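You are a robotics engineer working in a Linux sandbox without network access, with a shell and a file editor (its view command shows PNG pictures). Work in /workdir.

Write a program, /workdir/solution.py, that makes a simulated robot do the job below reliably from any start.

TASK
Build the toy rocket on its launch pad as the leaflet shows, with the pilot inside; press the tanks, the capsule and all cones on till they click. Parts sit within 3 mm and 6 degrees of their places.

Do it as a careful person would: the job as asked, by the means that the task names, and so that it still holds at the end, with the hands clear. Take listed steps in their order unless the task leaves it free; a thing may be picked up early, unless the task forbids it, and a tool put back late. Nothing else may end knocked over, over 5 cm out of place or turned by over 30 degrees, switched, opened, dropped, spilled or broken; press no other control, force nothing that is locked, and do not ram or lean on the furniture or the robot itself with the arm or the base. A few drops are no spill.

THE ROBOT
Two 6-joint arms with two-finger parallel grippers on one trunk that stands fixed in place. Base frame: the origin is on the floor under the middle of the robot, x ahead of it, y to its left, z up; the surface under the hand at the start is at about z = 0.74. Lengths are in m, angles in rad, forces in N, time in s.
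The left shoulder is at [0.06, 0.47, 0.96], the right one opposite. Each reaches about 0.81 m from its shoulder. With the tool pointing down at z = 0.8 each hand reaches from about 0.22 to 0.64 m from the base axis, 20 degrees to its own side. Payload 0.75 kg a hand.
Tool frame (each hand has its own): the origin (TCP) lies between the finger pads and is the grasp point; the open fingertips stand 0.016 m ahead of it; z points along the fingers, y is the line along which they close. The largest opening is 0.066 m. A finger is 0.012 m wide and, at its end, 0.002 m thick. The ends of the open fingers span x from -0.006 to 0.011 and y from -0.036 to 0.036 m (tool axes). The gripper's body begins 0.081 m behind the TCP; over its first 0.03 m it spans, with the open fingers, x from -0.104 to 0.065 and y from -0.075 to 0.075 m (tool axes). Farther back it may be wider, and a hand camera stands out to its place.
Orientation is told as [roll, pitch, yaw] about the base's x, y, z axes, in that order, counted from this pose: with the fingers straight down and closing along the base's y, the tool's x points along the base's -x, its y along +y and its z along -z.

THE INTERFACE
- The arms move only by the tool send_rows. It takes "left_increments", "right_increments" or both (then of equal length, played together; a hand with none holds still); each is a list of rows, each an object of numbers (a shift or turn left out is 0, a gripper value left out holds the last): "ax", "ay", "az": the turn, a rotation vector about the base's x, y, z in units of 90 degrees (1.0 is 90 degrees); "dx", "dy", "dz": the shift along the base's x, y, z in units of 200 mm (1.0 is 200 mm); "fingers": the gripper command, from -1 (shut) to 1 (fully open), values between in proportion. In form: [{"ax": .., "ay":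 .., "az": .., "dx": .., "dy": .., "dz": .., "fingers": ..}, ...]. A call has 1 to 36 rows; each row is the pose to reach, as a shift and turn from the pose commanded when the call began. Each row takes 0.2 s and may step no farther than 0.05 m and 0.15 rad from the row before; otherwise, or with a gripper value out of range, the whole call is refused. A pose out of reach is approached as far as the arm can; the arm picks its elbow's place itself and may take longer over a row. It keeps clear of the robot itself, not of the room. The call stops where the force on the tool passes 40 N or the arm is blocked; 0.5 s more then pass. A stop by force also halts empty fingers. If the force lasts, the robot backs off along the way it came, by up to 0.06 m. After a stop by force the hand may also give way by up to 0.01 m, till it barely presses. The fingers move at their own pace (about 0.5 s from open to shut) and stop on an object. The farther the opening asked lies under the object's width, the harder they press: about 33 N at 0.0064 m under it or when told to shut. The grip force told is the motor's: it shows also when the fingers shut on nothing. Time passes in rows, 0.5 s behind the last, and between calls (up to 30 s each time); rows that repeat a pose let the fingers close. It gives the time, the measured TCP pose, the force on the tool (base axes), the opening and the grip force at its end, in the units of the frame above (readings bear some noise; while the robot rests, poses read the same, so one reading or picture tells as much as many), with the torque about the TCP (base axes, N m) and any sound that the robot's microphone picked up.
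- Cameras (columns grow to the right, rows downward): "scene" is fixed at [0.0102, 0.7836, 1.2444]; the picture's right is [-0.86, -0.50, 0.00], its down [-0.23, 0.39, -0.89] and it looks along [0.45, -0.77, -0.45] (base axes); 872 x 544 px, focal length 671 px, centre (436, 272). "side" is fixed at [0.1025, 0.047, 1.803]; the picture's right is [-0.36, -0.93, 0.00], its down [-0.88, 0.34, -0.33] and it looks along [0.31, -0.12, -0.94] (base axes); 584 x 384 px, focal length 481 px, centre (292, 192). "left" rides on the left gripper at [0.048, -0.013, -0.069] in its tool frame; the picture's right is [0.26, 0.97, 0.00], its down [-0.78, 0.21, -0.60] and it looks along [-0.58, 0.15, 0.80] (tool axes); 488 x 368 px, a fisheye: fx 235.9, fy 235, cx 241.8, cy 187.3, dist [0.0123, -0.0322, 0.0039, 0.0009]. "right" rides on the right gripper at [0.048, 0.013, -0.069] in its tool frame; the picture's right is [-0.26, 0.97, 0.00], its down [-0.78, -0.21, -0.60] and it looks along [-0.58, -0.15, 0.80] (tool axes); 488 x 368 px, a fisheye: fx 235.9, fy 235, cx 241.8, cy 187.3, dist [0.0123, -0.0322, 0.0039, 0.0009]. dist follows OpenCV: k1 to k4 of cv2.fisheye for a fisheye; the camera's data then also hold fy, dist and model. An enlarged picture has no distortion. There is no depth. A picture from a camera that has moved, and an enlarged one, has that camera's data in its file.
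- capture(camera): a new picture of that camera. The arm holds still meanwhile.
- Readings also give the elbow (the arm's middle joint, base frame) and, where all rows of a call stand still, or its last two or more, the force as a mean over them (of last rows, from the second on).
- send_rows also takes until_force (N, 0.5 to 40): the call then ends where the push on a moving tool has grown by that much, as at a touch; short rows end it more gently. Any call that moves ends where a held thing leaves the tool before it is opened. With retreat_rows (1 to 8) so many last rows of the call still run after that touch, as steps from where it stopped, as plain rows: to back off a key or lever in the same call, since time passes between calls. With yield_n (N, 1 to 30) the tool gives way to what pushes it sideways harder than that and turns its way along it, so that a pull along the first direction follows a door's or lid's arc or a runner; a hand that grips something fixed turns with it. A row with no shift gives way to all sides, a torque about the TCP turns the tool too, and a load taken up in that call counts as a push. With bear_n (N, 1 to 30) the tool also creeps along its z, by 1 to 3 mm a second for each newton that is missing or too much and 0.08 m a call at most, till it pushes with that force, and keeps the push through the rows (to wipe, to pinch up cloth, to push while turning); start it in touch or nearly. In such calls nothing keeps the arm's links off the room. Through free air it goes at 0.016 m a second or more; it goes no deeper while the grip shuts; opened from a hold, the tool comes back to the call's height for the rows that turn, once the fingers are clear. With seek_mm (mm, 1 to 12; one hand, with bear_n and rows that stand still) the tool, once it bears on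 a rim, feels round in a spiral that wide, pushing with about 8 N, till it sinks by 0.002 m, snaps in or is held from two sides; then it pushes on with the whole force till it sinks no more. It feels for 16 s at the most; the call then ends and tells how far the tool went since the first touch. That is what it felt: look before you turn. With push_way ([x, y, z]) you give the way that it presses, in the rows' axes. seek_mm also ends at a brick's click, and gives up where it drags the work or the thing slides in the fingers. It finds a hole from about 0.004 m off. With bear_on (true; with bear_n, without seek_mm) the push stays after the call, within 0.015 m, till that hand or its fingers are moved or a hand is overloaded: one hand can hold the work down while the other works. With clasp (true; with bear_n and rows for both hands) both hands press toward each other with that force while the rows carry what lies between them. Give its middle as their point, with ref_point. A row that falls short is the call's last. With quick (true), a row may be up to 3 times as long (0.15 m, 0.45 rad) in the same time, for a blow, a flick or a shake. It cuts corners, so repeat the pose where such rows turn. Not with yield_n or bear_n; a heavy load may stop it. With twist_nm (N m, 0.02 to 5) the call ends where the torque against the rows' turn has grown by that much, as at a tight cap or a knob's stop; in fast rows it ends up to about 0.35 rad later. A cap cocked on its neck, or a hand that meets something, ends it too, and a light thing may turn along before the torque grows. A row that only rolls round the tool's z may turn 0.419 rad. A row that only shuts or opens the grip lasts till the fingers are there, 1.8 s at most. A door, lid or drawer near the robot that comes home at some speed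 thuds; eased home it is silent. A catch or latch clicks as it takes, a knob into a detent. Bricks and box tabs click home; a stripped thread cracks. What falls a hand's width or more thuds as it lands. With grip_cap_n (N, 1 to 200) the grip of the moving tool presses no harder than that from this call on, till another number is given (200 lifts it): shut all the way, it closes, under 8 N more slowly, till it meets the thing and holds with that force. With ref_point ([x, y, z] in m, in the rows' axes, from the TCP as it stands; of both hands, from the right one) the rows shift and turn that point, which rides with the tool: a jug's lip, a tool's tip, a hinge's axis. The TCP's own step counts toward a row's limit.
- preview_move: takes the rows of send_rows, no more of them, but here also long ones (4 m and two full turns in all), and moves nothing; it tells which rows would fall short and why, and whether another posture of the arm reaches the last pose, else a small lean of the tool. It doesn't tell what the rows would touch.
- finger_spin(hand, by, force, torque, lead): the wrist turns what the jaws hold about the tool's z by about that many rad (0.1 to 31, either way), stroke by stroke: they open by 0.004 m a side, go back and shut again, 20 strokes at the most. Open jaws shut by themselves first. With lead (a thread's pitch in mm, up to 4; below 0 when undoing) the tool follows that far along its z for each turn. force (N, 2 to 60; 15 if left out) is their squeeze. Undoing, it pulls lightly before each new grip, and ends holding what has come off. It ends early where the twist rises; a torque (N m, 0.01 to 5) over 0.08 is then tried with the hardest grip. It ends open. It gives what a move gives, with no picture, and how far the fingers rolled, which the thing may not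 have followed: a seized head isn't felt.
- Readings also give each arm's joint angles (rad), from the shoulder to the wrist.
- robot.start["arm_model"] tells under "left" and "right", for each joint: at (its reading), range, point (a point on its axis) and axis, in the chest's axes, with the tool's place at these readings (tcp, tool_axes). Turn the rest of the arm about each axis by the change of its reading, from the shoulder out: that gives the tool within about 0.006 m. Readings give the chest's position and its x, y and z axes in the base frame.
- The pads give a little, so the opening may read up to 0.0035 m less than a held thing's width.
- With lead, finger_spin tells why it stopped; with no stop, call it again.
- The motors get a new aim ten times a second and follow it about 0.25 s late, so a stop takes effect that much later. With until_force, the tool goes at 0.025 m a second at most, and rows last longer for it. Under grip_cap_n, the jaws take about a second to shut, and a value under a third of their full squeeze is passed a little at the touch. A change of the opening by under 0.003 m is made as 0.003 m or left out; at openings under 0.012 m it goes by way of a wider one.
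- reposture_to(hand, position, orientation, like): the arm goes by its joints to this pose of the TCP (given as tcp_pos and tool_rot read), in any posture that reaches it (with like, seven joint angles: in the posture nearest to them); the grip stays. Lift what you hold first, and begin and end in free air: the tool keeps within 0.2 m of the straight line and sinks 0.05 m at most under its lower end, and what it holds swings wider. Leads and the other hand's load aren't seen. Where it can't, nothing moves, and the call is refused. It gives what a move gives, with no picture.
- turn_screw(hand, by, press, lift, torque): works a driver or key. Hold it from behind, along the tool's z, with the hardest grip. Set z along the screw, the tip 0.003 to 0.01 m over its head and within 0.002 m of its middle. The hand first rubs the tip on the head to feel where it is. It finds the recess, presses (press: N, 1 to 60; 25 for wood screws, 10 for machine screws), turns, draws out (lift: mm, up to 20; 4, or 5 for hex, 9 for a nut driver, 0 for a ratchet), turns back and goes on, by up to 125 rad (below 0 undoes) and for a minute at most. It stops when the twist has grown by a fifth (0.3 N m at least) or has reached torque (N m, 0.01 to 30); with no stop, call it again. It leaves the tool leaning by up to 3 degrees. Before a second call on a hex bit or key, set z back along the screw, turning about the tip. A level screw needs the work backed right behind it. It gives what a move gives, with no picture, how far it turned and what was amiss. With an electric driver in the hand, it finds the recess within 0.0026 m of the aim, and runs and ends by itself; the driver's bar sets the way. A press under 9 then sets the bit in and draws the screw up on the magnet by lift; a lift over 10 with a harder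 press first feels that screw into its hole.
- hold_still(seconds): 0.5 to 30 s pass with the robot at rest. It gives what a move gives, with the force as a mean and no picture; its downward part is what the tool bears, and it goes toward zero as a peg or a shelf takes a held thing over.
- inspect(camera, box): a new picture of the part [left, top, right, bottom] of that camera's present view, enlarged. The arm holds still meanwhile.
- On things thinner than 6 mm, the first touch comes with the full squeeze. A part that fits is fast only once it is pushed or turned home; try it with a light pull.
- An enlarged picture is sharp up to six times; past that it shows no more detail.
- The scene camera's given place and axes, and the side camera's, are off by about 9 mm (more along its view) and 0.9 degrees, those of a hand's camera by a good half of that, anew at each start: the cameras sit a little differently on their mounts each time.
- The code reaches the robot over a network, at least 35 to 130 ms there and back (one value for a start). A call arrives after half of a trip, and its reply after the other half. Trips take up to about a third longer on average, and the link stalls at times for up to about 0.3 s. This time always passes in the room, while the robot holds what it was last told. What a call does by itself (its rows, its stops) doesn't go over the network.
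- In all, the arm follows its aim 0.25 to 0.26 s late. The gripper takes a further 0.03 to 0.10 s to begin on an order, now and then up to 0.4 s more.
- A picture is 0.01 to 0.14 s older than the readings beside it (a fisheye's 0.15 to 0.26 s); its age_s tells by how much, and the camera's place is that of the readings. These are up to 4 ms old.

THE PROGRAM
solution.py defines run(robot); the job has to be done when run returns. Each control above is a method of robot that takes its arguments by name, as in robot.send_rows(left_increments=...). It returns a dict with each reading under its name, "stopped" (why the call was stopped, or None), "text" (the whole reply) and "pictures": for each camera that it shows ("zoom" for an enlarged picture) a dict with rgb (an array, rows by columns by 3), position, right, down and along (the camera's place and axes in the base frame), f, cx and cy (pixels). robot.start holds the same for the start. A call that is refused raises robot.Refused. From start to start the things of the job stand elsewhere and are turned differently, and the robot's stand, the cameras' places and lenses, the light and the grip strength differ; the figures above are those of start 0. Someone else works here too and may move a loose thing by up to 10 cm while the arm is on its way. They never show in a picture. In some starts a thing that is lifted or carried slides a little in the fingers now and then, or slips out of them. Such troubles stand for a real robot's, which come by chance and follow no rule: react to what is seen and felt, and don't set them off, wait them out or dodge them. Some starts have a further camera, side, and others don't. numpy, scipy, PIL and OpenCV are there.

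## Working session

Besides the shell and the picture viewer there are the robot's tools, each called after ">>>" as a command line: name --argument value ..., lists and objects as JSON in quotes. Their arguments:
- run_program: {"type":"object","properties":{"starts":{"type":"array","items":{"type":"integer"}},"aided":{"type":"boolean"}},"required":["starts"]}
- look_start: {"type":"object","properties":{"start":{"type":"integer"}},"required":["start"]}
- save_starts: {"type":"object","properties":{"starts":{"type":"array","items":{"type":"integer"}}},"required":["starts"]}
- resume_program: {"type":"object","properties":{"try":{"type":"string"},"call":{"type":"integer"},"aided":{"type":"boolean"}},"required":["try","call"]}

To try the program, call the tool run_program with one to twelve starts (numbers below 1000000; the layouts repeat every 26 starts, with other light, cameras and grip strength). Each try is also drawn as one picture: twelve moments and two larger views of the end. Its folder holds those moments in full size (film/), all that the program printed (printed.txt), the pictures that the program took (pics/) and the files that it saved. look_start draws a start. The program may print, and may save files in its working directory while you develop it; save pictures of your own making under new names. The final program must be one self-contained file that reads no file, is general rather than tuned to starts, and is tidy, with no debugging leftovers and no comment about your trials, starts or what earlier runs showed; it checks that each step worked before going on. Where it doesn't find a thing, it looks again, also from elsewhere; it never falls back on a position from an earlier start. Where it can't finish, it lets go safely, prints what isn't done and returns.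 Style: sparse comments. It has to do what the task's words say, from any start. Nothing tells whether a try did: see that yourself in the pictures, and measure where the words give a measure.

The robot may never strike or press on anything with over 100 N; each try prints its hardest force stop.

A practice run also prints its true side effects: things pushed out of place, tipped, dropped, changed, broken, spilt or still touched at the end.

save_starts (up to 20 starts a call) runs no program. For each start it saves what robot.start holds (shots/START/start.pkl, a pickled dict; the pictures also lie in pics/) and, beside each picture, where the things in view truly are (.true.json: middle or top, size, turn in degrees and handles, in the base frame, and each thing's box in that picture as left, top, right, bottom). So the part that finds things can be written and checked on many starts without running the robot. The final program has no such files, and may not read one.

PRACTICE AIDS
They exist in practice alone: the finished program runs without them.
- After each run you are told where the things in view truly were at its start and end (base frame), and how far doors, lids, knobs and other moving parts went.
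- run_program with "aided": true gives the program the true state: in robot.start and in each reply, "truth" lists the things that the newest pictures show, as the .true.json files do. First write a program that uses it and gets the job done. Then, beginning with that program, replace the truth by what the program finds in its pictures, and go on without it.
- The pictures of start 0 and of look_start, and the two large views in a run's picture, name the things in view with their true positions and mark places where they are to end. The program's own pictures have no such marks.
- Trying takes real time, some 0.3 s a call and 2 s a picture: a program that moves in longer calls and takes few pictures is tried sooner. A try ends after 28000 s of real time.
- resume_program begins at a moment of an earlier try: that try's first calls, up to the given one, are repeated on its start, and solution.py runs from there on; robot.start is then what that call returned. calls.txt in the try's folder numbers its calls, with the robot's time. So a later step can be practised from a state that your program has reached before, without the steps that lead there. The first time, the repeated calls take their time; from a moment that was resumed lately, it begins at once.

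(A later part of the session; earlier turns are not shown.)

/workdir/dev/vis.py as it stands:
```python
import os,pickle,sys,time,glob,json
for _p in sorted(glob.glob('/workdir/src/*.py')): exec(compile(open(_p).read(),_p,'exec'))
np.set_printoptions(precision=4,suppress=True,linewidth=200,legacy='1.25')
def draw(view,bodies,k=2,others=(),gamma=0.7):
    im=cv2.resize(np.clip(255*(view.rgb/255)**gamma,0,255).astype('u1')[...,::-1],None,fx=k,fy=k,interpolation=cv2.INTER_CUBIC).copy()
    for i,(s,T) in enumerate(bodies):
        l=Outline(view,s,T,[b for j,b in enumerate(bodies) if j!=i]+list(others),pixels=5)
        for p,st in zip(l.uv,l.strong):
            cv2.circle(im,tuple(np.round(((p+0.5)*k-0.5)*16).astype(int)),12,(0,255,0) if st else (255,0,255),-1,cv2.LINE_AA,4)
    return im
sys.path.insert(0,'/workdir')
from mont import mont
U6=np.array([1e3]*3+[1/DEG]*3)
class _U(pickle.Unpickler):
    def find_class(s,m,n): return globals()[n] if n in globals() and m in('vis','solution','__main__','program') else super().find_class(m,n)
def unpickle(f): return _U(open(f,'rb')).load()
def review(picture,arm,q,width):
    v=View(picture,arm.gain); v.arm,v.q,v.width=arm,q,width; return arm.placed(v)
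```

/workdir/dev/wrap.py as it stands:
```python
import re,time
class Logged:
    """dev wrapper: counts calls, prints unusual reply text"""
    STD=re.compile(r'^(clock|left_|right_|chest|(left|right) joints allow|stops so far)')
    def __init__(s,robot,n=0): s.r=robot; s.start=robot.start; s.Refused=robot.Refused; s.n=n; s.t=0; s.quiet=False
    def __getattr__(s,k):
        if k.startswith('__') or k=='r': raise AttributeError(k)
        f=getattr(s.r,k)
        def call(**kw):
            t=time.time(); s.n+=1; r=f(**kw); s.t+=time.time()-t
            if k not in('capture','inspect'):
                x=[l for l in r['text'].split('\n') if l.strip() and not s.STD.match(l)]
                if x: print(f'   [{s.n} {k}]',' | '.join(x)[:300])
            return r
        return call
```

>>> run_program --starts '[5,30,12,24,3,19,14,11]'

```text
start 5: the program ran to its end; ended at 46 s after 33 calls; force stops 0; side effects: none; picture: runs/012_start5/film.png
truly, at the start (base frame, m): launch pad middle [0.619, 0.086, 0.768], turned -101.0 degrees; engine bell middle [0.632, 0.504, 0.755], turned 160.0 degrees; tail section middle [0.468, 0.365, 0.773], turned -90.0 degrees; rocket fin middle [0.465, -0.144, 0.777], turned -90.0 degrees; rocket fin middle [0.465, -0.264, 0.777], turned -90.0 degrees; rocket fin middle [0.517, -0.145, 0.777], turned -90.0 degrees; rocket fin middle [0.517, -0.265, 0.777], turned -90.0 degrees; side booster middle [0.646, -0.107, 0.805], turned -90.0 degrees; side booster middle [0.645, -0.307, 0.805], turned -90.0 degrees; booster yoke middle [0.603, -0.206, 0.763], turned -90.0 degrees; toy pilot middle [0.631, 0.374, 0.762], turned -16.0 degrees; fuel tank middle [0.468, 0.277, 0.774], turned -90.0 degrees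; booster cone middle [0.429, -0.362, 0.755], turned 36.0 degrees; booster cone middle [0.533, -0.35, 0.759], turned -86.0 degrees; oxygen tank middle [0.461, 0.509, 0.766], turned 122.0 degrees; adapter cone middle [0.552, 0.365, 0.761], turned -90.0 degrees
truly, at the end (base frame, m): launch pad middle [0.619, 0.086, 0.768], turned -101.0 degrees; engine bell middle [0.632, 0.504, 0.755], turned 160.0 degrees; tail section middle [0.468, 0.365, 0.773], turned -90.0 degrees; rocket fin middle [0.465, -0.144, 0.777], turned -90.0 degrees; rocket fin middle [0.465, -0.264, 0.777], turned -90.0 degrees; rocket fin middle [0.517, -0.145, 0.777], turned -90.0 degrees; rocket fin middle [0.517, -0.265, 0.777], turned -90.0 degrees; side booster middle [0.646, -0.107, 0.805], turned -90.0 degrees; side booster middle [0.645, -0.307, 0.805], turned -90.0 degrees; booster yoke middle [0.603, -0.206, 0.763], turned -90.0 degrees; toy pilot middle [0.631, 0.374, 0.762], turned -16.0 degrees; fuel tank middle [0.468, 0.277, 0.774], turned -90.0 degrees; booster cone middle [0.429, -0.362, 0.755], turned 36.0 degrees; booster cone middle [0.533, -0.35, 0.759], turned -86.0 degrees; oxygen tank middle [0.461, 0.509, 0.766], turned 122.0 degrees; adapter cone middle [0.552, 0.365, 0.761], turned -90.0 degrees
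left fingers 0.66 [2.1131 2.5243 3.639 ]
  pad 0.7 425 [  0.    0.  -11.4  -3.6   2.4  -0.1]
  pad 0.71 446 [ 1.4 -6.5 -1.4 -0.2  0.3 -0.1]
  pad 0.71 281 [ 0.9  1.2 -2.5  0.  -0.3  0.2]
  pad 0.73 412 [ 1.3 -1.9  1.2 -0.3 -0.1 -0. ]
right fingers 0.66 [-5.7214  2.0196 12.0407]
  pad 0.72 79 [ 47.5   2.  -34.3  -2.5  -1.8  -1.5]
  pad 0.66 360 [ 14.4 -10.6 -16.7  -1.6  -2.3  -1.7]
  pad 0.46 165 [  3.6  12.1 -13.5  -1.3   2.9   0.6]
left [-0.4 -1.1  0.7  3.8  1.   3.2] [ 2.4  2.   3.5 -0.  -0.1  0.1] [ 0.1  1.2  0.6 -0.7 -0.4  0.2  0.3] [ 0.1 -0.5 -0.2]
right [-0.7 -2.5  0.9  3.   1.1 -1.7] [-6.   1.4 11.3 -0.2  0.2 -0.1] [ 0.3  1.   0.7 -0.8 -0.3  0.1  0.4] [-0.1 -0.3 -0.6]
[0.6193 0.097  0.7398] 80.28682338682987 [ 0.6  0.1  0.6  0.4  0.2 16.2] 45.412657499313354

start 30: the program ran to its end; ended at 43 s after 35 calls; force stops 0; side effects: none; picture: runs/012_start30/film.png
truly, at the start (base frame, m): launch pad middle [0.478, 0.012, 0.768], turned -79.0 degrees; engine bell middle [0.367, 0.378, 0.756], turned -96.0 degrees; tail section middle [0.359, 0.29, 0.773], turned -96.0 degrees; rocket fin middle [0.363, -0.244, 0.777], turned -88.0 degrees; rocket fin middle [0.368, -0.364, 0.777], turned -88.0 degrees; rocket fin middle [0.415, -0.242, 0.777], turned -88.0 degrees; rocket fin middle [0.42, -0.362, 0.777], turned -88.0 degrees; side booster middle [0.541, -0.198, 0.805], turned -88.0 degrees; side booster middle [0.549, -0.398, 0.805], turned -88.0 degrees; booster yoke middle [0.503, -0.3, 0.763], turned -88.0 degrees; toy pilot middle [0.542, 0.259, 0.762], turned -174.0 degrees; fuel tank middle [0.35, 0.202, 0.774], turned -96.0 degrees; booster cone middle [0.314, -0.318, 0.758], turned 13.0 degrees; booster cone middle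 [0.437, -0.436, 0.761], turned 74.0 degrees; oxygen tank middle [0.486, 0.363, 0.767], turned 161.0 degrees; adapter cone middle [0.442, 0.282, 0.761], turned -96.0 degrees
truly, at the end (base frame, m): launch pad middle [0.478, 0.012, 0.768], turned -79.0 degrees; engine bell middle [0.367, 0.378, 0.756], turned -96.0 degrees; tail section middle [0.359, 0.29, 0.773], turned -96.0 degrees; rocket fin middle [0.363, -0.244, 0.777], turned -88.0 degrees; rocket fin middle [0.368, -0.364, 0.777], turned -88.0 degrees; rocket fin middle [0.415, -0.242, 0.777], turned -88.0 degrees; rocket fin middle [0.42, -0.362, 0.777], turned -88.0 degrees; side booster middle [0.541, -0.198, 0.805], turned -88.0 degrees; side booster middle [0.549, -0.398, 0.805], turned -88.0 degrees; booster yoke middle [0.503, -0.3, 0.763], turned -88.0 degrees; toy pilot middle [0.542, 0.259, 0.762], turned -174.0 degrees; fuel tank middle [0.35, 0.202, 0.774], turned -96.0 degrees; booster cone middle [0.314, -0.318, 0.758], turned 13.0 degrees; booster cone middle [0.437, -0.436, 0.761], turned 74.0 degrees; oxygen tank middle [0.486, 0.363, 0.767], turned 161.0 degrees; adapter cone middle [0.442, 0.282, 0.761], turned -96.0 degrees
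left fingers 0.65 [-2.2168 -4.0257  4.3791]
  pad 0.72 347 [  0.    0.  -14.9   2.7   2.    0. ]
  pad 0.76 306 [ 0.3 -1.  -0.7  0.2  0.4 -0.1]
  pad 0.74 245 [-1.3  1.7  1.1 -0.   0.2 -0. ]
  pad 0.85 115 [-0.6  1.3 -1.3  0.2  0.1 -0.1]
right fingers 0.67 [-6.0584 -1.6661  3.5899]
  pad 0.7 252 [  1.8  -7.5 -10.1   0.1   0.1  -3.1]
  pad 0.72 420 [-0.6  2.1  2.6 -0.5  0.6 -0.3]
  pad 0.8 140 [ 0.5  0.4  1.2 -0.1 -1.6 -0.7]
  pad 0.69 341 [-3.9  0.2 -2.  -0.3  0.7  0.2]
  pad 0.69 506 [ 1.   0.1  1.9  0.1 -0.  -0.2]
left [-0.2 -1.   0.6 -0.4 -3.2  0.3] [-1.7 -3.9  4.4 -0.2 -0.2  0. ] [ 0.2  1.2  0.4 -0.8 -0.5 -0.   0.3] [ 0.2  0.3 -0.2]
right [-0.5 -0.6  0.2  0.5 -0.4 -3.6] [-4.7 -1.9  3.   0.3 -0.3 -0.1] [ 0.2  1.   0.3 -1.  -0.4  0.2  0.4] [ 0.8 -0.6 -0.8]
[0.4865 0.0086 0.7394] 100.32678172754434 [0.1 0.1 0.9 1.  0.2 0.9 0.  0.3] 46.15885519981384

start 12: the program ran to its end; ended at 43 s after 35 calls; force stops 0; side effects: none; picture: runs/012_start12/film.png
truly, at the start (base frame, m): launch pad middle [0.581, -0.002, 0.768], turned -69.0 degrees; engine bell middle [0.468, 0.403, 0.756], turned -90.0 degrees; tail section middle [0.468, 0.315, 0.773], turned -90.0 degrees; rocket fin middle [0.478, -0.192, 0.777], turned -91.0 degrees; rocket fin middle [0.476, -0.312, 0.777], turned -91.0 degrees; rocket fin middle [0.53, -0.193, 0.777], turned -91.0 degrees; rocket fin middle [0.528, -0.313, 0.777], turned -91.0 degrees; side booster middle [0.659, -0.156, 0.805], turned -91.0 degrees; side booster middle [0.655, -0.356, 0.805], turned -91.0 degrees; booster yoke middle [0.615, -0.256, 0.763], turned -91.0 degrees; toy pilot middle [0.578, 0.225, 0.762], turned 71.0 degrees; fuel tank middle [0.468, 0.227, 0.774], turned -90.0 degrees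; booster cone middle [0.438, -0.408, 0.755], turned 80.0 degrees; booster cone middle [0.426, -0.333, 0.759], turned 167.0 degrees; oxygen tank middle [0.658, 0.448, 0.767], turned -81.0 degrees; adapter cone middle [0.552, 0.315, 0.761], turned -90.0 degrees
truly, at the end (base frame, m): launch pad middle [0.581, -0.002, 0.768], turned -69.0 degrees; engine bell middle [0.468, 0.403, 0.756], turned -90.0 degrees; tail section middle [0.468, 0.315, 0.773], turned -90.0 degrees; rocket fin middle [0.478, -0.192, 0.777], turned -91.0 degrees; rocket fin middle [0.476, -0.312, 0.777], turned -91.0 degrees; rocket fin middle [0.53, -0.193, 0.777], turned -91.0 degrees; rocket fin middle [0.528, -0.313, 0.777], turned -91.0 degrees; side booster middle [0.659, -0.156, 0.805], turned -91.0 degrees; side booster middle [0.655, -0.356, 0.805], turned -91.0 degrees; booster yoke middle [0.615, -0.256, 0.763], turned -91.0 degrees; toy pilot middle [0.578, 0.225, 0.762], turned 71.0 degrees; fuel tank middle [0.468, 0.227, 0.774], turned -90.0 degrees; booster cone middle [0.438, -0.408, 0.755], turned 80.0 degrees; booster cone middle [0.426, -0.333, 0.759], turned 167.0 degrees; oxygen tank middle [0.658, 0.448, 0.767], turned -81.0 degrees; adapter cone middle [0.552, 0.315, 0.761], turned -90.0 degrees
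left fingers 0.61 [ 2.1502 -1.7346 -3.3006]
  pad 0.73 285 [ 0.   0.  -6.5  2.6 -1.  -0. ]
  pad 0.78 299 [ 0.1 -4.8 -0.7 -0.3 -0.   0.1]
  pad 0.75 230 [ 4.2  0.9  1.  -0.   0.  -0.3]
  pad 0.78 171 [ 1.1 -5.8  4.2 -0.7 -0.5 -0.3]
right fingers 0.6 [ 1.8088  3.3885 -0.3324]
  pad 0.71 256 [20.4  0.2  0.9 -1.8 -2.5  0.1]
  pad 0.69 405 [-0.1  1.8  0.4 -0.  -0.1 -0.3]
  pad 0.65 341 [-2.2  0.6  1.   0.1 -0.1  0. ]
  pad 0.73 184 [ 0.7  3.8  3.2  0.6 -0.5 -0. ]
  pad 0.64 453 [-1.  -0.6  0.   0.2  0.1 -0.2]
left [ 0.6 -1.4  0.8 -1.8 -0.9  1.7] [ 2.1 -0.6 -4.   0.7  0.4  0.1] [ 0.2  1.2  0.5 -0.7 -0.5  0.5  0.3] [ 0.5  0.  -0.1]
right [-1.1 -0.7  0.   2.5  0.6 -1.5] [ 2.   2.9 -1.3 -0.3  0.5 -0.1] [-0.2  1.2  0.5 -0.8 -0.2  0.3  0.6] [ 0.9  0.  -0.4]
[ 0.5842 -0.0029  0.7397] 110.34846186537689 [0.5 0.2 0.4 1.9 0.8 0.2 0.3 1.  0.1] 45.98448157310486

start 24: the program ran to its end; ended at 45 s after 34 calls; force stops 0; side effects: none; picture: runs/012_start24/film.png
truly, at the start (base frame, m): launch pad middle [0.61, -0.05, 0.768], turned -112.0 degrees; engine bell middle [0.454, 0.409, 0.756], turned -152.0 degrees; tail section middle [0.47, 0.276, 0.773], turned -94.0 degrees; rocket fin middle [0.476, -0.242, 0.777], turned -91.0 degrees; rocket fin middle [0.473, -0.362, 0.777], turned -91.0 degrees; rocket fin middle [0.528, -0.243, 0.777], turned -91.0 degrees; rocket fin middle [0.525, -0.363, 0.777], turned -91.0 degrees; side booster middle [0.656, -0.207, 0.805], turned -91.0 degrees; side booster middle [0.652, -0.407, 0.805], turned -91.0 degrees; booster yoke middle [0.612, -0.306, 0.763], turned -91.0 degrees; toy pilot middle [0.61, 0.17, 0.762], turned -137.0 degrees; fuel tank middle [0.464, 0.189, 0.774], turned -94.0 degrees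; booster cone middle [0.424, -0.214, 0.758], turned 163.0 degrees; booster cone middle [0.449, -0.46, 0.755], turned 104.0 degrees; oxygen tank middle [0.56, 0.358, 0.767], turned -94.0 degrees; adapter cone middle [0.554, 0.271, 0.761], turned -94.0 degrees
truly, at the end (base frame, m): launch pad middle [0.61, -0.05, 0.768], turned -112.0 degrees; engine bell middle [0.454, 0.409, 0.756], turned -152.0 degrees; tail section middle [0.47, 0.276, 0.773], turned -94.0 degrees; rocket fin middle [0.476, -0.242, 0.777], turned -91.0 degrees; rocket fin middle [0.473, -0.362, 0.777], turned -91.0 degrees; rocket fin middle [0.528, -0.243, 0.777], turned -91.0 degrees; rocket fin middle [0.525, -0.363, 0.777], turned -91.0 degrees; side booster middle [0.656, -0.207, 0.805], turned -91.0 degrees; side booster middle [0.652, -0.407, 0.805], turned -91.0 degrees; booster yoke middle [0.612, -0.306, 0.763], turned -91.0 degrees; toy pilot middle [0.61, 0.17, 0.762], turned -137.0 degrees; fuel tank middle [0.464, 0.189, 0.774], turned -94.0 degrees; booster cone middle [0.424, -0.214, 0.758], turned 163.0 degrees; booster cone middle [0.449, -0.46, 0.755], turned 104.0 degrees; oxygen tank middle [0.56, 0.358, 0.767], turned -94.0 degrees; adapter cone middle [0.554, 0.271, 0.761], turned -94.0 degrees
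left fingers 0.63 [1.4447 7.2729 0.6191]
  pad 0.86 149 [ 0.   0.   2.3 -1.2 -0.2 -0. ]
  pad 0.57 421 [ 6.8 10.1 -6.4  0.4 -0.4  0. ]
  pad 0.59 254 [ 3.4 -5.6 -5.4 -1.9  0.7 -0.3]
  pad 0.55 305 [-3.2  0.8 -3.2  0.2  0.4 -0.1]
right fingers 0.7 [-7.1549 -1.4733  6.5292]
  pad 0.53 461 [11.5  4.1 -2.8 -4.7 -2.3  6.3]
  pad 0.54 364 [ 2.3 -6.2 -1.1 -0.4 -0.5 -0.1]
  pad 0.46 287 [ 3.8  7.2 -2.7 -2.5  1.3  1.3]
  pad 0.59 137 [-3.7  3.  -1.7  0.2  0.1  0.2]
left [ 0.6 -1.1  1.2  0.3  1.1 -2.7] [ 1.6  6.6  0.6 -0.6 -0.2 -0.1] [-0.   1.1  0.5 -0.8 -0.6 -0.   0.2] [-0.   0.2 -0.2]
right [-0.8 -1.1  1.   3.9 -1.4  4.6] [-7.1 -2.3  5.9 -0.5  0.1  0.1] [-0.   1.   0.6 -0.9 -0.5 -0.   0.3] [ 0.1 -0.3 -0.5]
[ 0.6123 -0.0435  0.7387] 128.87570672918406 [0.7 0.1 8.  0.8 0.3 0.3 7.9 4. ] 40.22496199607849

start 3: the program ran to its end; ended at 46 s after 34 calls; force stops 0; side effects: none; picture: runs/012_start3/film.png
truly, at the start (base frame, m): launch pad middle [0.394, -0.096, 0.768], turned -73.0 degrees; engine bell middle [0.27, 0.284, 0.755], turned 154.0 degrees; tail section middle [0.322, 0.217, 0.773], turned -90.0 degrees; rocket fin middle [0.334, -0.291, 0.777], turned -107.0 degrees; rocket fin middle [0.298, -0.406, 0.777], turned -107.0 degrees; rocket fin middle [0.383, -0.307, 0.777], turned -107.0 degrees; rocket fin middle [0.347, -0.421, 0.777], turned -107.0 degrees; side booster middle [0.517, -0.308, 0.805], turned -107.0 degrees; side booster middle [0.457, -0.499, 0.805], turned -107.0 degrees; booster yoke middle [0.447, -0.391, 0.763], turned -107.0 degrees; toy pilot middle [0.464, 0.122, 0.762], turned 157.0 degrees; fuel tank middle [0.322, 0.129, 0.774], turned -90.0 degrees; booster cone middle [0.454, -0.289, 0.761], turned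 -107.0 degrees; booster cone middle [0.368, -0.49, 0.761], turned 138.0 degrees; oxygen tank middle [0.511, 0.342, 0.767], turned -12.0 degrees; adapter cone middle [0.436, 0.274, 0.761], turned -16.0 degrees
truly, at the end (base frame, m): launch pad middle [0.394, -0.096, 0.768], turned -73.0 degrees; engine bell middle [0.27, 0.284, 0.755], turned 154.0 degrees; tail section middle [0.322, 0.217, 0.773], turned -90.0 degrees; rocket fin middle [0.334, -0.291, 0.777], turned -107.0 degrees; rocket fin middle [0.298, -0.406, 0.777], turned -107.0 degrees; rocket fin middle [0.383, -0.307, 0.777], turned -107.0 degrees; rocket fin middle [0.347, -0.421, 0.777], turned -107.0 degrees; side booster middle [0.517, -0.308, 0.805], turned -107.0 degrees; side booster middle [0.457, -0.499, 0.805], turned -107.0 degrees; booster yoke middle [0.447, -0.391, 0.763], turned -107.0 degrees; toy pilot middle [0.464, 0.122, 0.762], turned 157.0 degrees; fuel tank middle [0.322, 0.129, 0.774], turned -90.0 degrees; booster cone middle [0.454, -0.289, 0.761], turned -107.0 degrees; booster cone middle [0.368, -0.49, 0.761], turned 138.0 degrees; oxygen tank middle [0.511, 0.342, 0.767], turned -12.0 degrees; adapter cone middle [0.436, 0.274, 0.761], turned -16.0 degrees
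left fingers 0.65 [-3.006   2.8973  3.7731]
  pad 0.77 285 [ 0.   0.  -7.6  0.8 -2.9  0. ]
  pad 0.75 335 [-2.5 -0.5 -0.9  0.1 -0.3  0.1]
  pad 0.67 234 [-0.5  0.  -1.6 -0.2  0.1  0.1]
  pad 0.73 305 [-0.1 -0.4  1.1  0.1 -0.1 -0.2]
right fingers 0.66 [-7.6291  1.8888 10.6298]
  pad 0.74 451 [ 39.7  14.2 -16.8  -1.   -3.2  -0.4]
  pad 0.76 367 [ 3.5  2.1 -2.6 -0.3 -0.  -0.1]
  pad 0.67 311 [-3.9  2.9 -6.   0.1 -0.7 -0.1]
  pad 0.67 270 [-7.6  3.7 -4.  -0.8 -0.5  0.2]
left [ 1.6 -2.2  2.5 -2.5  0.6  0.2] [-2.1  4.1  3.2  0.2 -0.  -0. ] [ 0.4  1.1  0.5 -0.5 -0.4  0.4  0.3] [ 0.9  1.  -0.6]
right [-1.2 -1.3  0.3  3.5  2.  -3.2] [-6.   0.4  7.3  0.1  0.1 -0.1] [ 0.1  1.   0.6 -1.2  0.2 -0.3  0.8] [ 1.7 -1.5 -3.3]
[ 0.3934 -0.0898  0.7341] 107.98847394324562 [0.4 0.3 0.5 0.5 0.4 1.  0.2 1.1] 44.17528557777405

start 19: the program ran to its end; ended at 44 s after 35 calls; force stops 0; side effects: none; picture: runs/012_start19/film.png
truly, at the start (base frame, m): launch pad middle [0.574, -0.033, 0.768], turned -90.0 degrees; engine bell middle [0.374, 0.369, 0.756], turned -32.0 degrees; tail section middle [0.411, 0.266, 0.773], turned -91.0 degrees; rocket fin middle [0.412, -0.253, 0.777], turned -90.0 degrees; rocket fin middle [0.412, -0.373, 0.777], turned -90.0 degrees; rocket fin middle [0.464, -0.253, 0.777], turned -90.0 degrees; rocket fin middle [0.464, -0.373, 0.777], turned -90.0 degrees; side booster middle [0.592, -0.215, 0.805], turned -90.0 degrees; side booster middle [0.592, -0.415, 0.805], turned -90.0 degrees; booster yoke middle [0.55, -0.315, 0.763], turned -90.0 degrees; toy pilot middle [0.548, 0.171, 0.762], turned 168.0 degrees; fuel tank middle [0.408, 0.178, 0.774], turned -91.0 degrees; booster cone middle [0.353, -0.298, 0.755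], turned 7.0 degrees; booster cone middle [0.643, -0.419, 0.758], turned -105.0 degrees; oxygen tank middle [0.542, 0.402, 0.766], turned -169.0 degrees; adapter cone middle [0.495, 0.264, 0.761], turned -91.0 degrees
truly, at the end (base frame, m): launch pad middle [0.574, -0.033, 0.768], turned -90.0 degrees; engine bell middle [0.374, 0.369, 0.756], turned -32.0 degrees; tail section middle [0.411, 0.266, 0.773], turned -91.0 degrees; rocket fin middle [0.412, -0.253, 0.777], turned -90.0 degrees; rocket fin middle [0.412, -0.373, 0.777], turned -90.0 degrees; rocket fin middle [0.464, -0.253, 0.777], turned -90.0 degrees; rocket fin middle [0.464, -0.373, 0.777], turned -90.0 degrees; side booster middle [0.592, -0.215, 0.805], turned -90.0 degrees; side booster middle [0.592, -0.415, 0.805], turned -90.0 degrees; booster yoke middle [0.55, -0.315, 0.763], turned -90.0 degrees; toy pilot middle [0.548, 0.171, 0.762], turned 168.0 degrees; fuel tank middle [0.408, 0.178, 0.774], turned -91.0 degrees; booster cone middle [0.353, -0.298, 0.755], turned 7.0 degrees; booster cone middle [0.643, -0.419, 0.758], turned -105.0 degrees; oxygen tank middle [0.542, 0.402, 0.766], turned -169.0 degrees; adapter cone middle [0.495, 0.264, 0.761], turned -91.0 degrees
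left fingers 0.63 [-2.8148  0.1235  8.5254]
  pad 0.58 216 [  0.    0.  -16.1   2.1  -1.2  -0. ]
  pad 0.74 289 [ 2.3 -4.1  1.2 -0.1 -0.2  0.1]
  pad 0.75 296 [ 1.6 -0.6  6.2 -0.4 -0.1 -0.1]
  pad 0.43 222 [ -1.8 -11.6   1.8  -0.9  -0.6  -0.5]
right fingers 0.67 [ 3.6697 -0.8174 15.7005]
  pad 0.69 403 [ -5.7  19.5 -18.2  -1.5  -0.5   5.5]
  pad 0.72 444 [ 1.  -1.8 -0.3 -0.1  0.1  0. ]
  pad 0.71 256 [-2.8 -0.3  1.   0.2  0.  -0. ]
  pad 0.6 206 [-14.8  12.1   0.2   1.9   0.4   1.3]
  pad 0.67 372 [ 0.8 -3.2  3.2  0.5 -0.1 -0.4]
left [ 0.1 -0.2 -1.1 -1.2  0.6  0.5] [-3.3  0.5  7.4  0.4  0.4  0. ] [-0.3  1.1  0.4 -1.  -0.2  0.1  0.6] [ 0.  -0.1 -0.8]
right [-0.7 -1.8  0.4  1.1 -0.5  4.5] [ 7.5 -1.4 12.7  1.1  0.7  0.2] [ 0.4  1.   0.1 -0.9 -0.2  0.8  0.8] [ 4.7 -2.  -2.7]
[ 0.5833 -0.0348  0.737 ] 89.92885734590241 [0.6 0.6 1.5 0.5 0.5 0.5 8.8 1.3] 47.75888276100159

start 14: the program ran to its end; ended at 44 s after 35 calls; force stops 0; side effects: none; picture: runs/012_start14/film.png
truly, at the start (base frame, m): launch pad middle [0.575, -0.039, 0.768], turned -77.0 degrees; engine bell middle [0.682, 0.401, 0.754], turned -10.0 degrees; tail section middle [0.482, 0.305, 0.773], turned -180.0 degrees; rocket fin middle [0.48, -0.225, 0.777], turned -101.0 degrees; rocket fin middle [0.458, -0.343, 0.777], turned -101.0 degrees; rocket fin middle [0.531, -0.235, 0.777], turned -101.0 degrees; rocket fin middle [0.509, -0.353, 0.777], turned -101.0 degrees; side booster middle [0.664, -0.221, 0.805], turned -101.0 degrees; side booster middle [0.627, -0.418, 0.805], turned -101.0 degrees; booster yoke middle [0.604, -0.312, 0.763], turned -101.0 degrees; toy pilot middle [0.663, 0.173, 0.762], turned 1.0 degrees; fuel tank middle [0.471, 0.18, 0.774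], turned -91.0 degrees; booster cone middle [0.445, -0.416, 0.761], turned -96.0 degrees; booster cone middle [0.415, -0.288, 0.758], turned -119.0 degrees; oxygen tank middle [0.521, 0.388, 0.767], turned -18.0 degrees; adapter cone middle [0.556, 0.267, 0.761], turned -91.0 degrees
truly, at the end (base frame, m): launch pad middle [0.575, -0.039, 0.768], turned -77.0 degrees; engine bell middle [0.682, 0.401, 0.754], turned -10.0 degrees; tail section middle [0.482, 0.305, 0.773], turned -180.0 degrees; rocket fin middle [0.48, -0.225, 0.777], turned -101.0 degrees; rocket fin middle [0.458, -0.343, 0.777], turned -101.0 degrees; rocket fin middle [0.531, -0.235, 0.777], turned -101.0 degrees; rocket fin middle [0.509, -0.353, 0.777], turned -101.0 degrees; side booster middle [0.664, -0.221, 0.805], turned -101.0 degrees; side booster middle [0.627, -0.418, 0.805], turned -101.0 degrees; booster yoke middle [0.604, -0.312, 0.763], turned -101.0 degrees; toy pilot middle [0.663, 0.173, 0.762], turned 1.0 degrees; fuel tank middle [0.471, 0.18, 0.774], turned -91.0 degrees; booster cone middle [0.445, -0.416, 0.761], turned -96.0 degrees; booster cone middle [0.415, -0.288, 0.758], turned -119.0 degrees; oxygen tank middle [0.521, 0.388, 0.767], turned -18.0 degrees; adapter cone middle [0.556, 0.267, 0.761], turned -91.0 degrees
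left fingers 0.69 [0.1134 4.0947 4.9188]
  pad 0.2 201 [  0.    0.  -13.4   1.1   3.4  -0. ]
  pad 0.61 348 [  1.6 -17.9  -6.8  -4.4   4.6  -4.2]
  pad 0.58 275 [-9.7 -1.9  3.5 -0.4 -0.1  0.1]
  pad 0.0 0 [0. 0. 0. 0. 0. 0.]
right fingers 0.61 [-1.1201  2.1085 10.2219]
  pad 0.5 364 [ -2.2 -39.  -18.   -2.   -0.1  -5.5]
  pad 0.53 410 [ 2.9  3.7 -0.5  0.  -0.4 -0.2]
  pad 0.47 300 [-0.4 -1.8  0.8  0.4 -0.3  0. ]
  pad 0.5 291 [-9.2  5.2  2.3  0.  -0.2  0.4]
  pad 0.46 508 [ 3.  -1.5  3.7  0.7 -0.5  0.2]
left [-1.9  0.3 -0.3  6.2  0.3 -1.3] [ 0.5  3.1  5.  -0.4 -0.2 -0. ] [-0.2  1.2  0.5 -0.9 -0.5 -0.1  0.3] [ 0.1 -0.5 -0.2]
right [-0.2 -2.5  1.5  1.4 -1.  -3.9] [ 2.7  1.   7.2  0.2  0.4 -0.1] [ 0.6  0.9  0.2 -0.9 -0.1  0.7  0.8] [ 4.4 -1.3 -2.7]
[ 0.5774 -0.0374  0.737 ] -17.06888919238527 [0.1 1.6 2.3 1.2 0.6 2.4 0.6] 43.96276378631592

start 11: the program ran to its end; ended at 46 s after 34 calls; force stops 0; side effects: none; picture: runs/012_start11/film.png
truly, at the start (base frame, m): launch pad middle [0.369, -0.041, 0.768], turned -108.0 degrees; engine bell middle [0.519, 0.317, 0.756], turned -115.0 degrees; tail section middle [0.318, 0.215, 0.773], turned -90.0 degrees; rocket fin middle [0.321, -0.324, 0.777], turned -99.0 degrees; rocket fin middle [0.302, -0.442, 0.777], turned -99.0 degrees; rocket fin middle [0.372, -0.332, 0.777], turned -99.0 degrees; rocket fin middle [0.353, -0.45, 0.777], turned -99.0 degrees; side booster middle [0.505, -0.314, 0.805], turned -99.0 degrees; side booster middle [0.473, -0.512, 0.805], turned -99.0 degrees; booster yoke middle [0.447, -0.406, 0.763], turned -99.0 degrees; toy pilot middle [0.465, 0.237, 0.762], turned -111.0 degrees; fuel tank middle [0.318, 0.127, 0.774], turned -90.0 degrees; booster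 cone middle [0.27, -0.49, 0.761], turned 137.0 degrees; booster cone middle [0.345, -0.507, 0.761], turned 126.0 degrees; oxygen tank middle [0.426, 0.361, 0.765], turned 169.0 degrees; adapter cone middle [0.402, 0.215, 0.761], turned -90.0 degrees
truly, at the end (base frame, m): launch pad middle [0.369, -0.041, 0.768], turned -108.0 degrees; engine bell middle [0.519, 0.317, 0.756], turned -115.0 degrees; tail section middle [0.318, 0.215, 0.773], turned -90.0 degrees; rocket fin middle [0.321, -0.324, 0.777], turned -99.0 degrees; rocket fin middle [0.302, -0.442, 0.777], turned -99.0 degrees; rocket fin middle [0.372, -0.332, 0.777], turned -99.0 degrees; rocket fin middle [0.353, -0.45, 0.777], turned -99.0 degrees; side booster middle [0.505, -0.314, 0.805], turned -99.0 degrees; side booster middle [0.473, -0.512, 0.805], turned -99.0 degrees; booster yoke middle [0.447, -0.406, 0.763], turned -99.0 degrees; toy pilot middle [0.465, 0.237, 0.762], turned -111.0 degrees; fuel tank middle [0.318, 0.127, 0.774], turned -90.0 degrees; booster cone middle [0.27, -0.49, 0.761], turned 137.0 degrees; booster cone middle [0.345, -0.507, 0.761], turned 126.0 degrees; oxygen tank middle [0.426, 0.361, 0.765], turned 169.0 degrees; adapter cone middle [0.402, 0.215, 0.761], turned -90.0 degrees
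left fingers 0.63 [-0.7576  0.6218 -0.6295]
  pad 0.74 354 [  0.    0.  -13.1   2.5  -2.   -0. ]
  pad 0.76 361 [-1.5 -2.8  1.2 -0.3 -0.  -0.1]
  pad 0.75 244 [ 1.5  0.6 -1.5 -0.1 -0.2  0.2]
  pad 0.82 118 [ 3.5  0.2 -1.5  0.2 -0.2 -0.1]
right fingers 0.64 [-5.0516  1.6984 15.9429]
  pad 0.71 440 [  2.1   2.6 -22.8   0.7   4.8  -1.5]
  pad 0.7 402 [ 6.3  4.6  1.5 -0.1 -0.1 -0.2]
  pad 0.73 255 [  3.5  -8.4 -13.3  -0.4   0.    0. ]
  pad 0.5 300 [-2.7 10.5  1.2  0.7 -1.   0.4]
left [ 2.3 -1.2  1.6 -3.3 -0.4  0.1] [-0.2  1.  -0.4  0.1 -0.3 -0. ] [ 0.1  1.   0.8 -0.9 -0.2 -0.   0.4] [0.2 0.2 0.1]
right [ 1.9 -1.3  0.6 -3.4 -2.6 -1.1] [-3.3  2.9 12.3  0.4  0.5 -0.1] [ 0.4  0.8  0.9 -1.6  0.5  0.2  1. ] [ 2.3  0.7 -3.5]
[ 0.3785 -0.033   0.7348] 72.95924633337079 [0.1 0.2 0.3 0.6 1.6 2.2 3.6] 44.81636071205139
```

```bash
cd /workdir; ls; wc -l src/*.py dev/*.py solution.py
```

```text
__pycache__
dev
last.sh
mont.py
pics
runs
shots
solution.py
src
start0
t_reach.py
t_top.py
truth.py
v
   92 src/a_geom.py
  171 src/b_shapes.py
   80 src/c_models.py
  216 src/d_vision.py
  246 src/e_arm.py
  144 src/f_search.py
   70 dev/kin.py
  100 dev/pmodels.py
   23 dev/t_cal.py
   13 dev/t_err.py
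   34 dev/t_fing.py
    7 dev/t_kin.py
   22 dev/t_pad.py
   27 dev/t_shape.py
    5 dev/t_spot.py
   18 dev/t_stiff.py
   18 dev/t_tip.py
   15 dev/t_top2.py
   18 dev/vis.py
   15 dev/wrap.py
   34 solution.py
 1368 total
```

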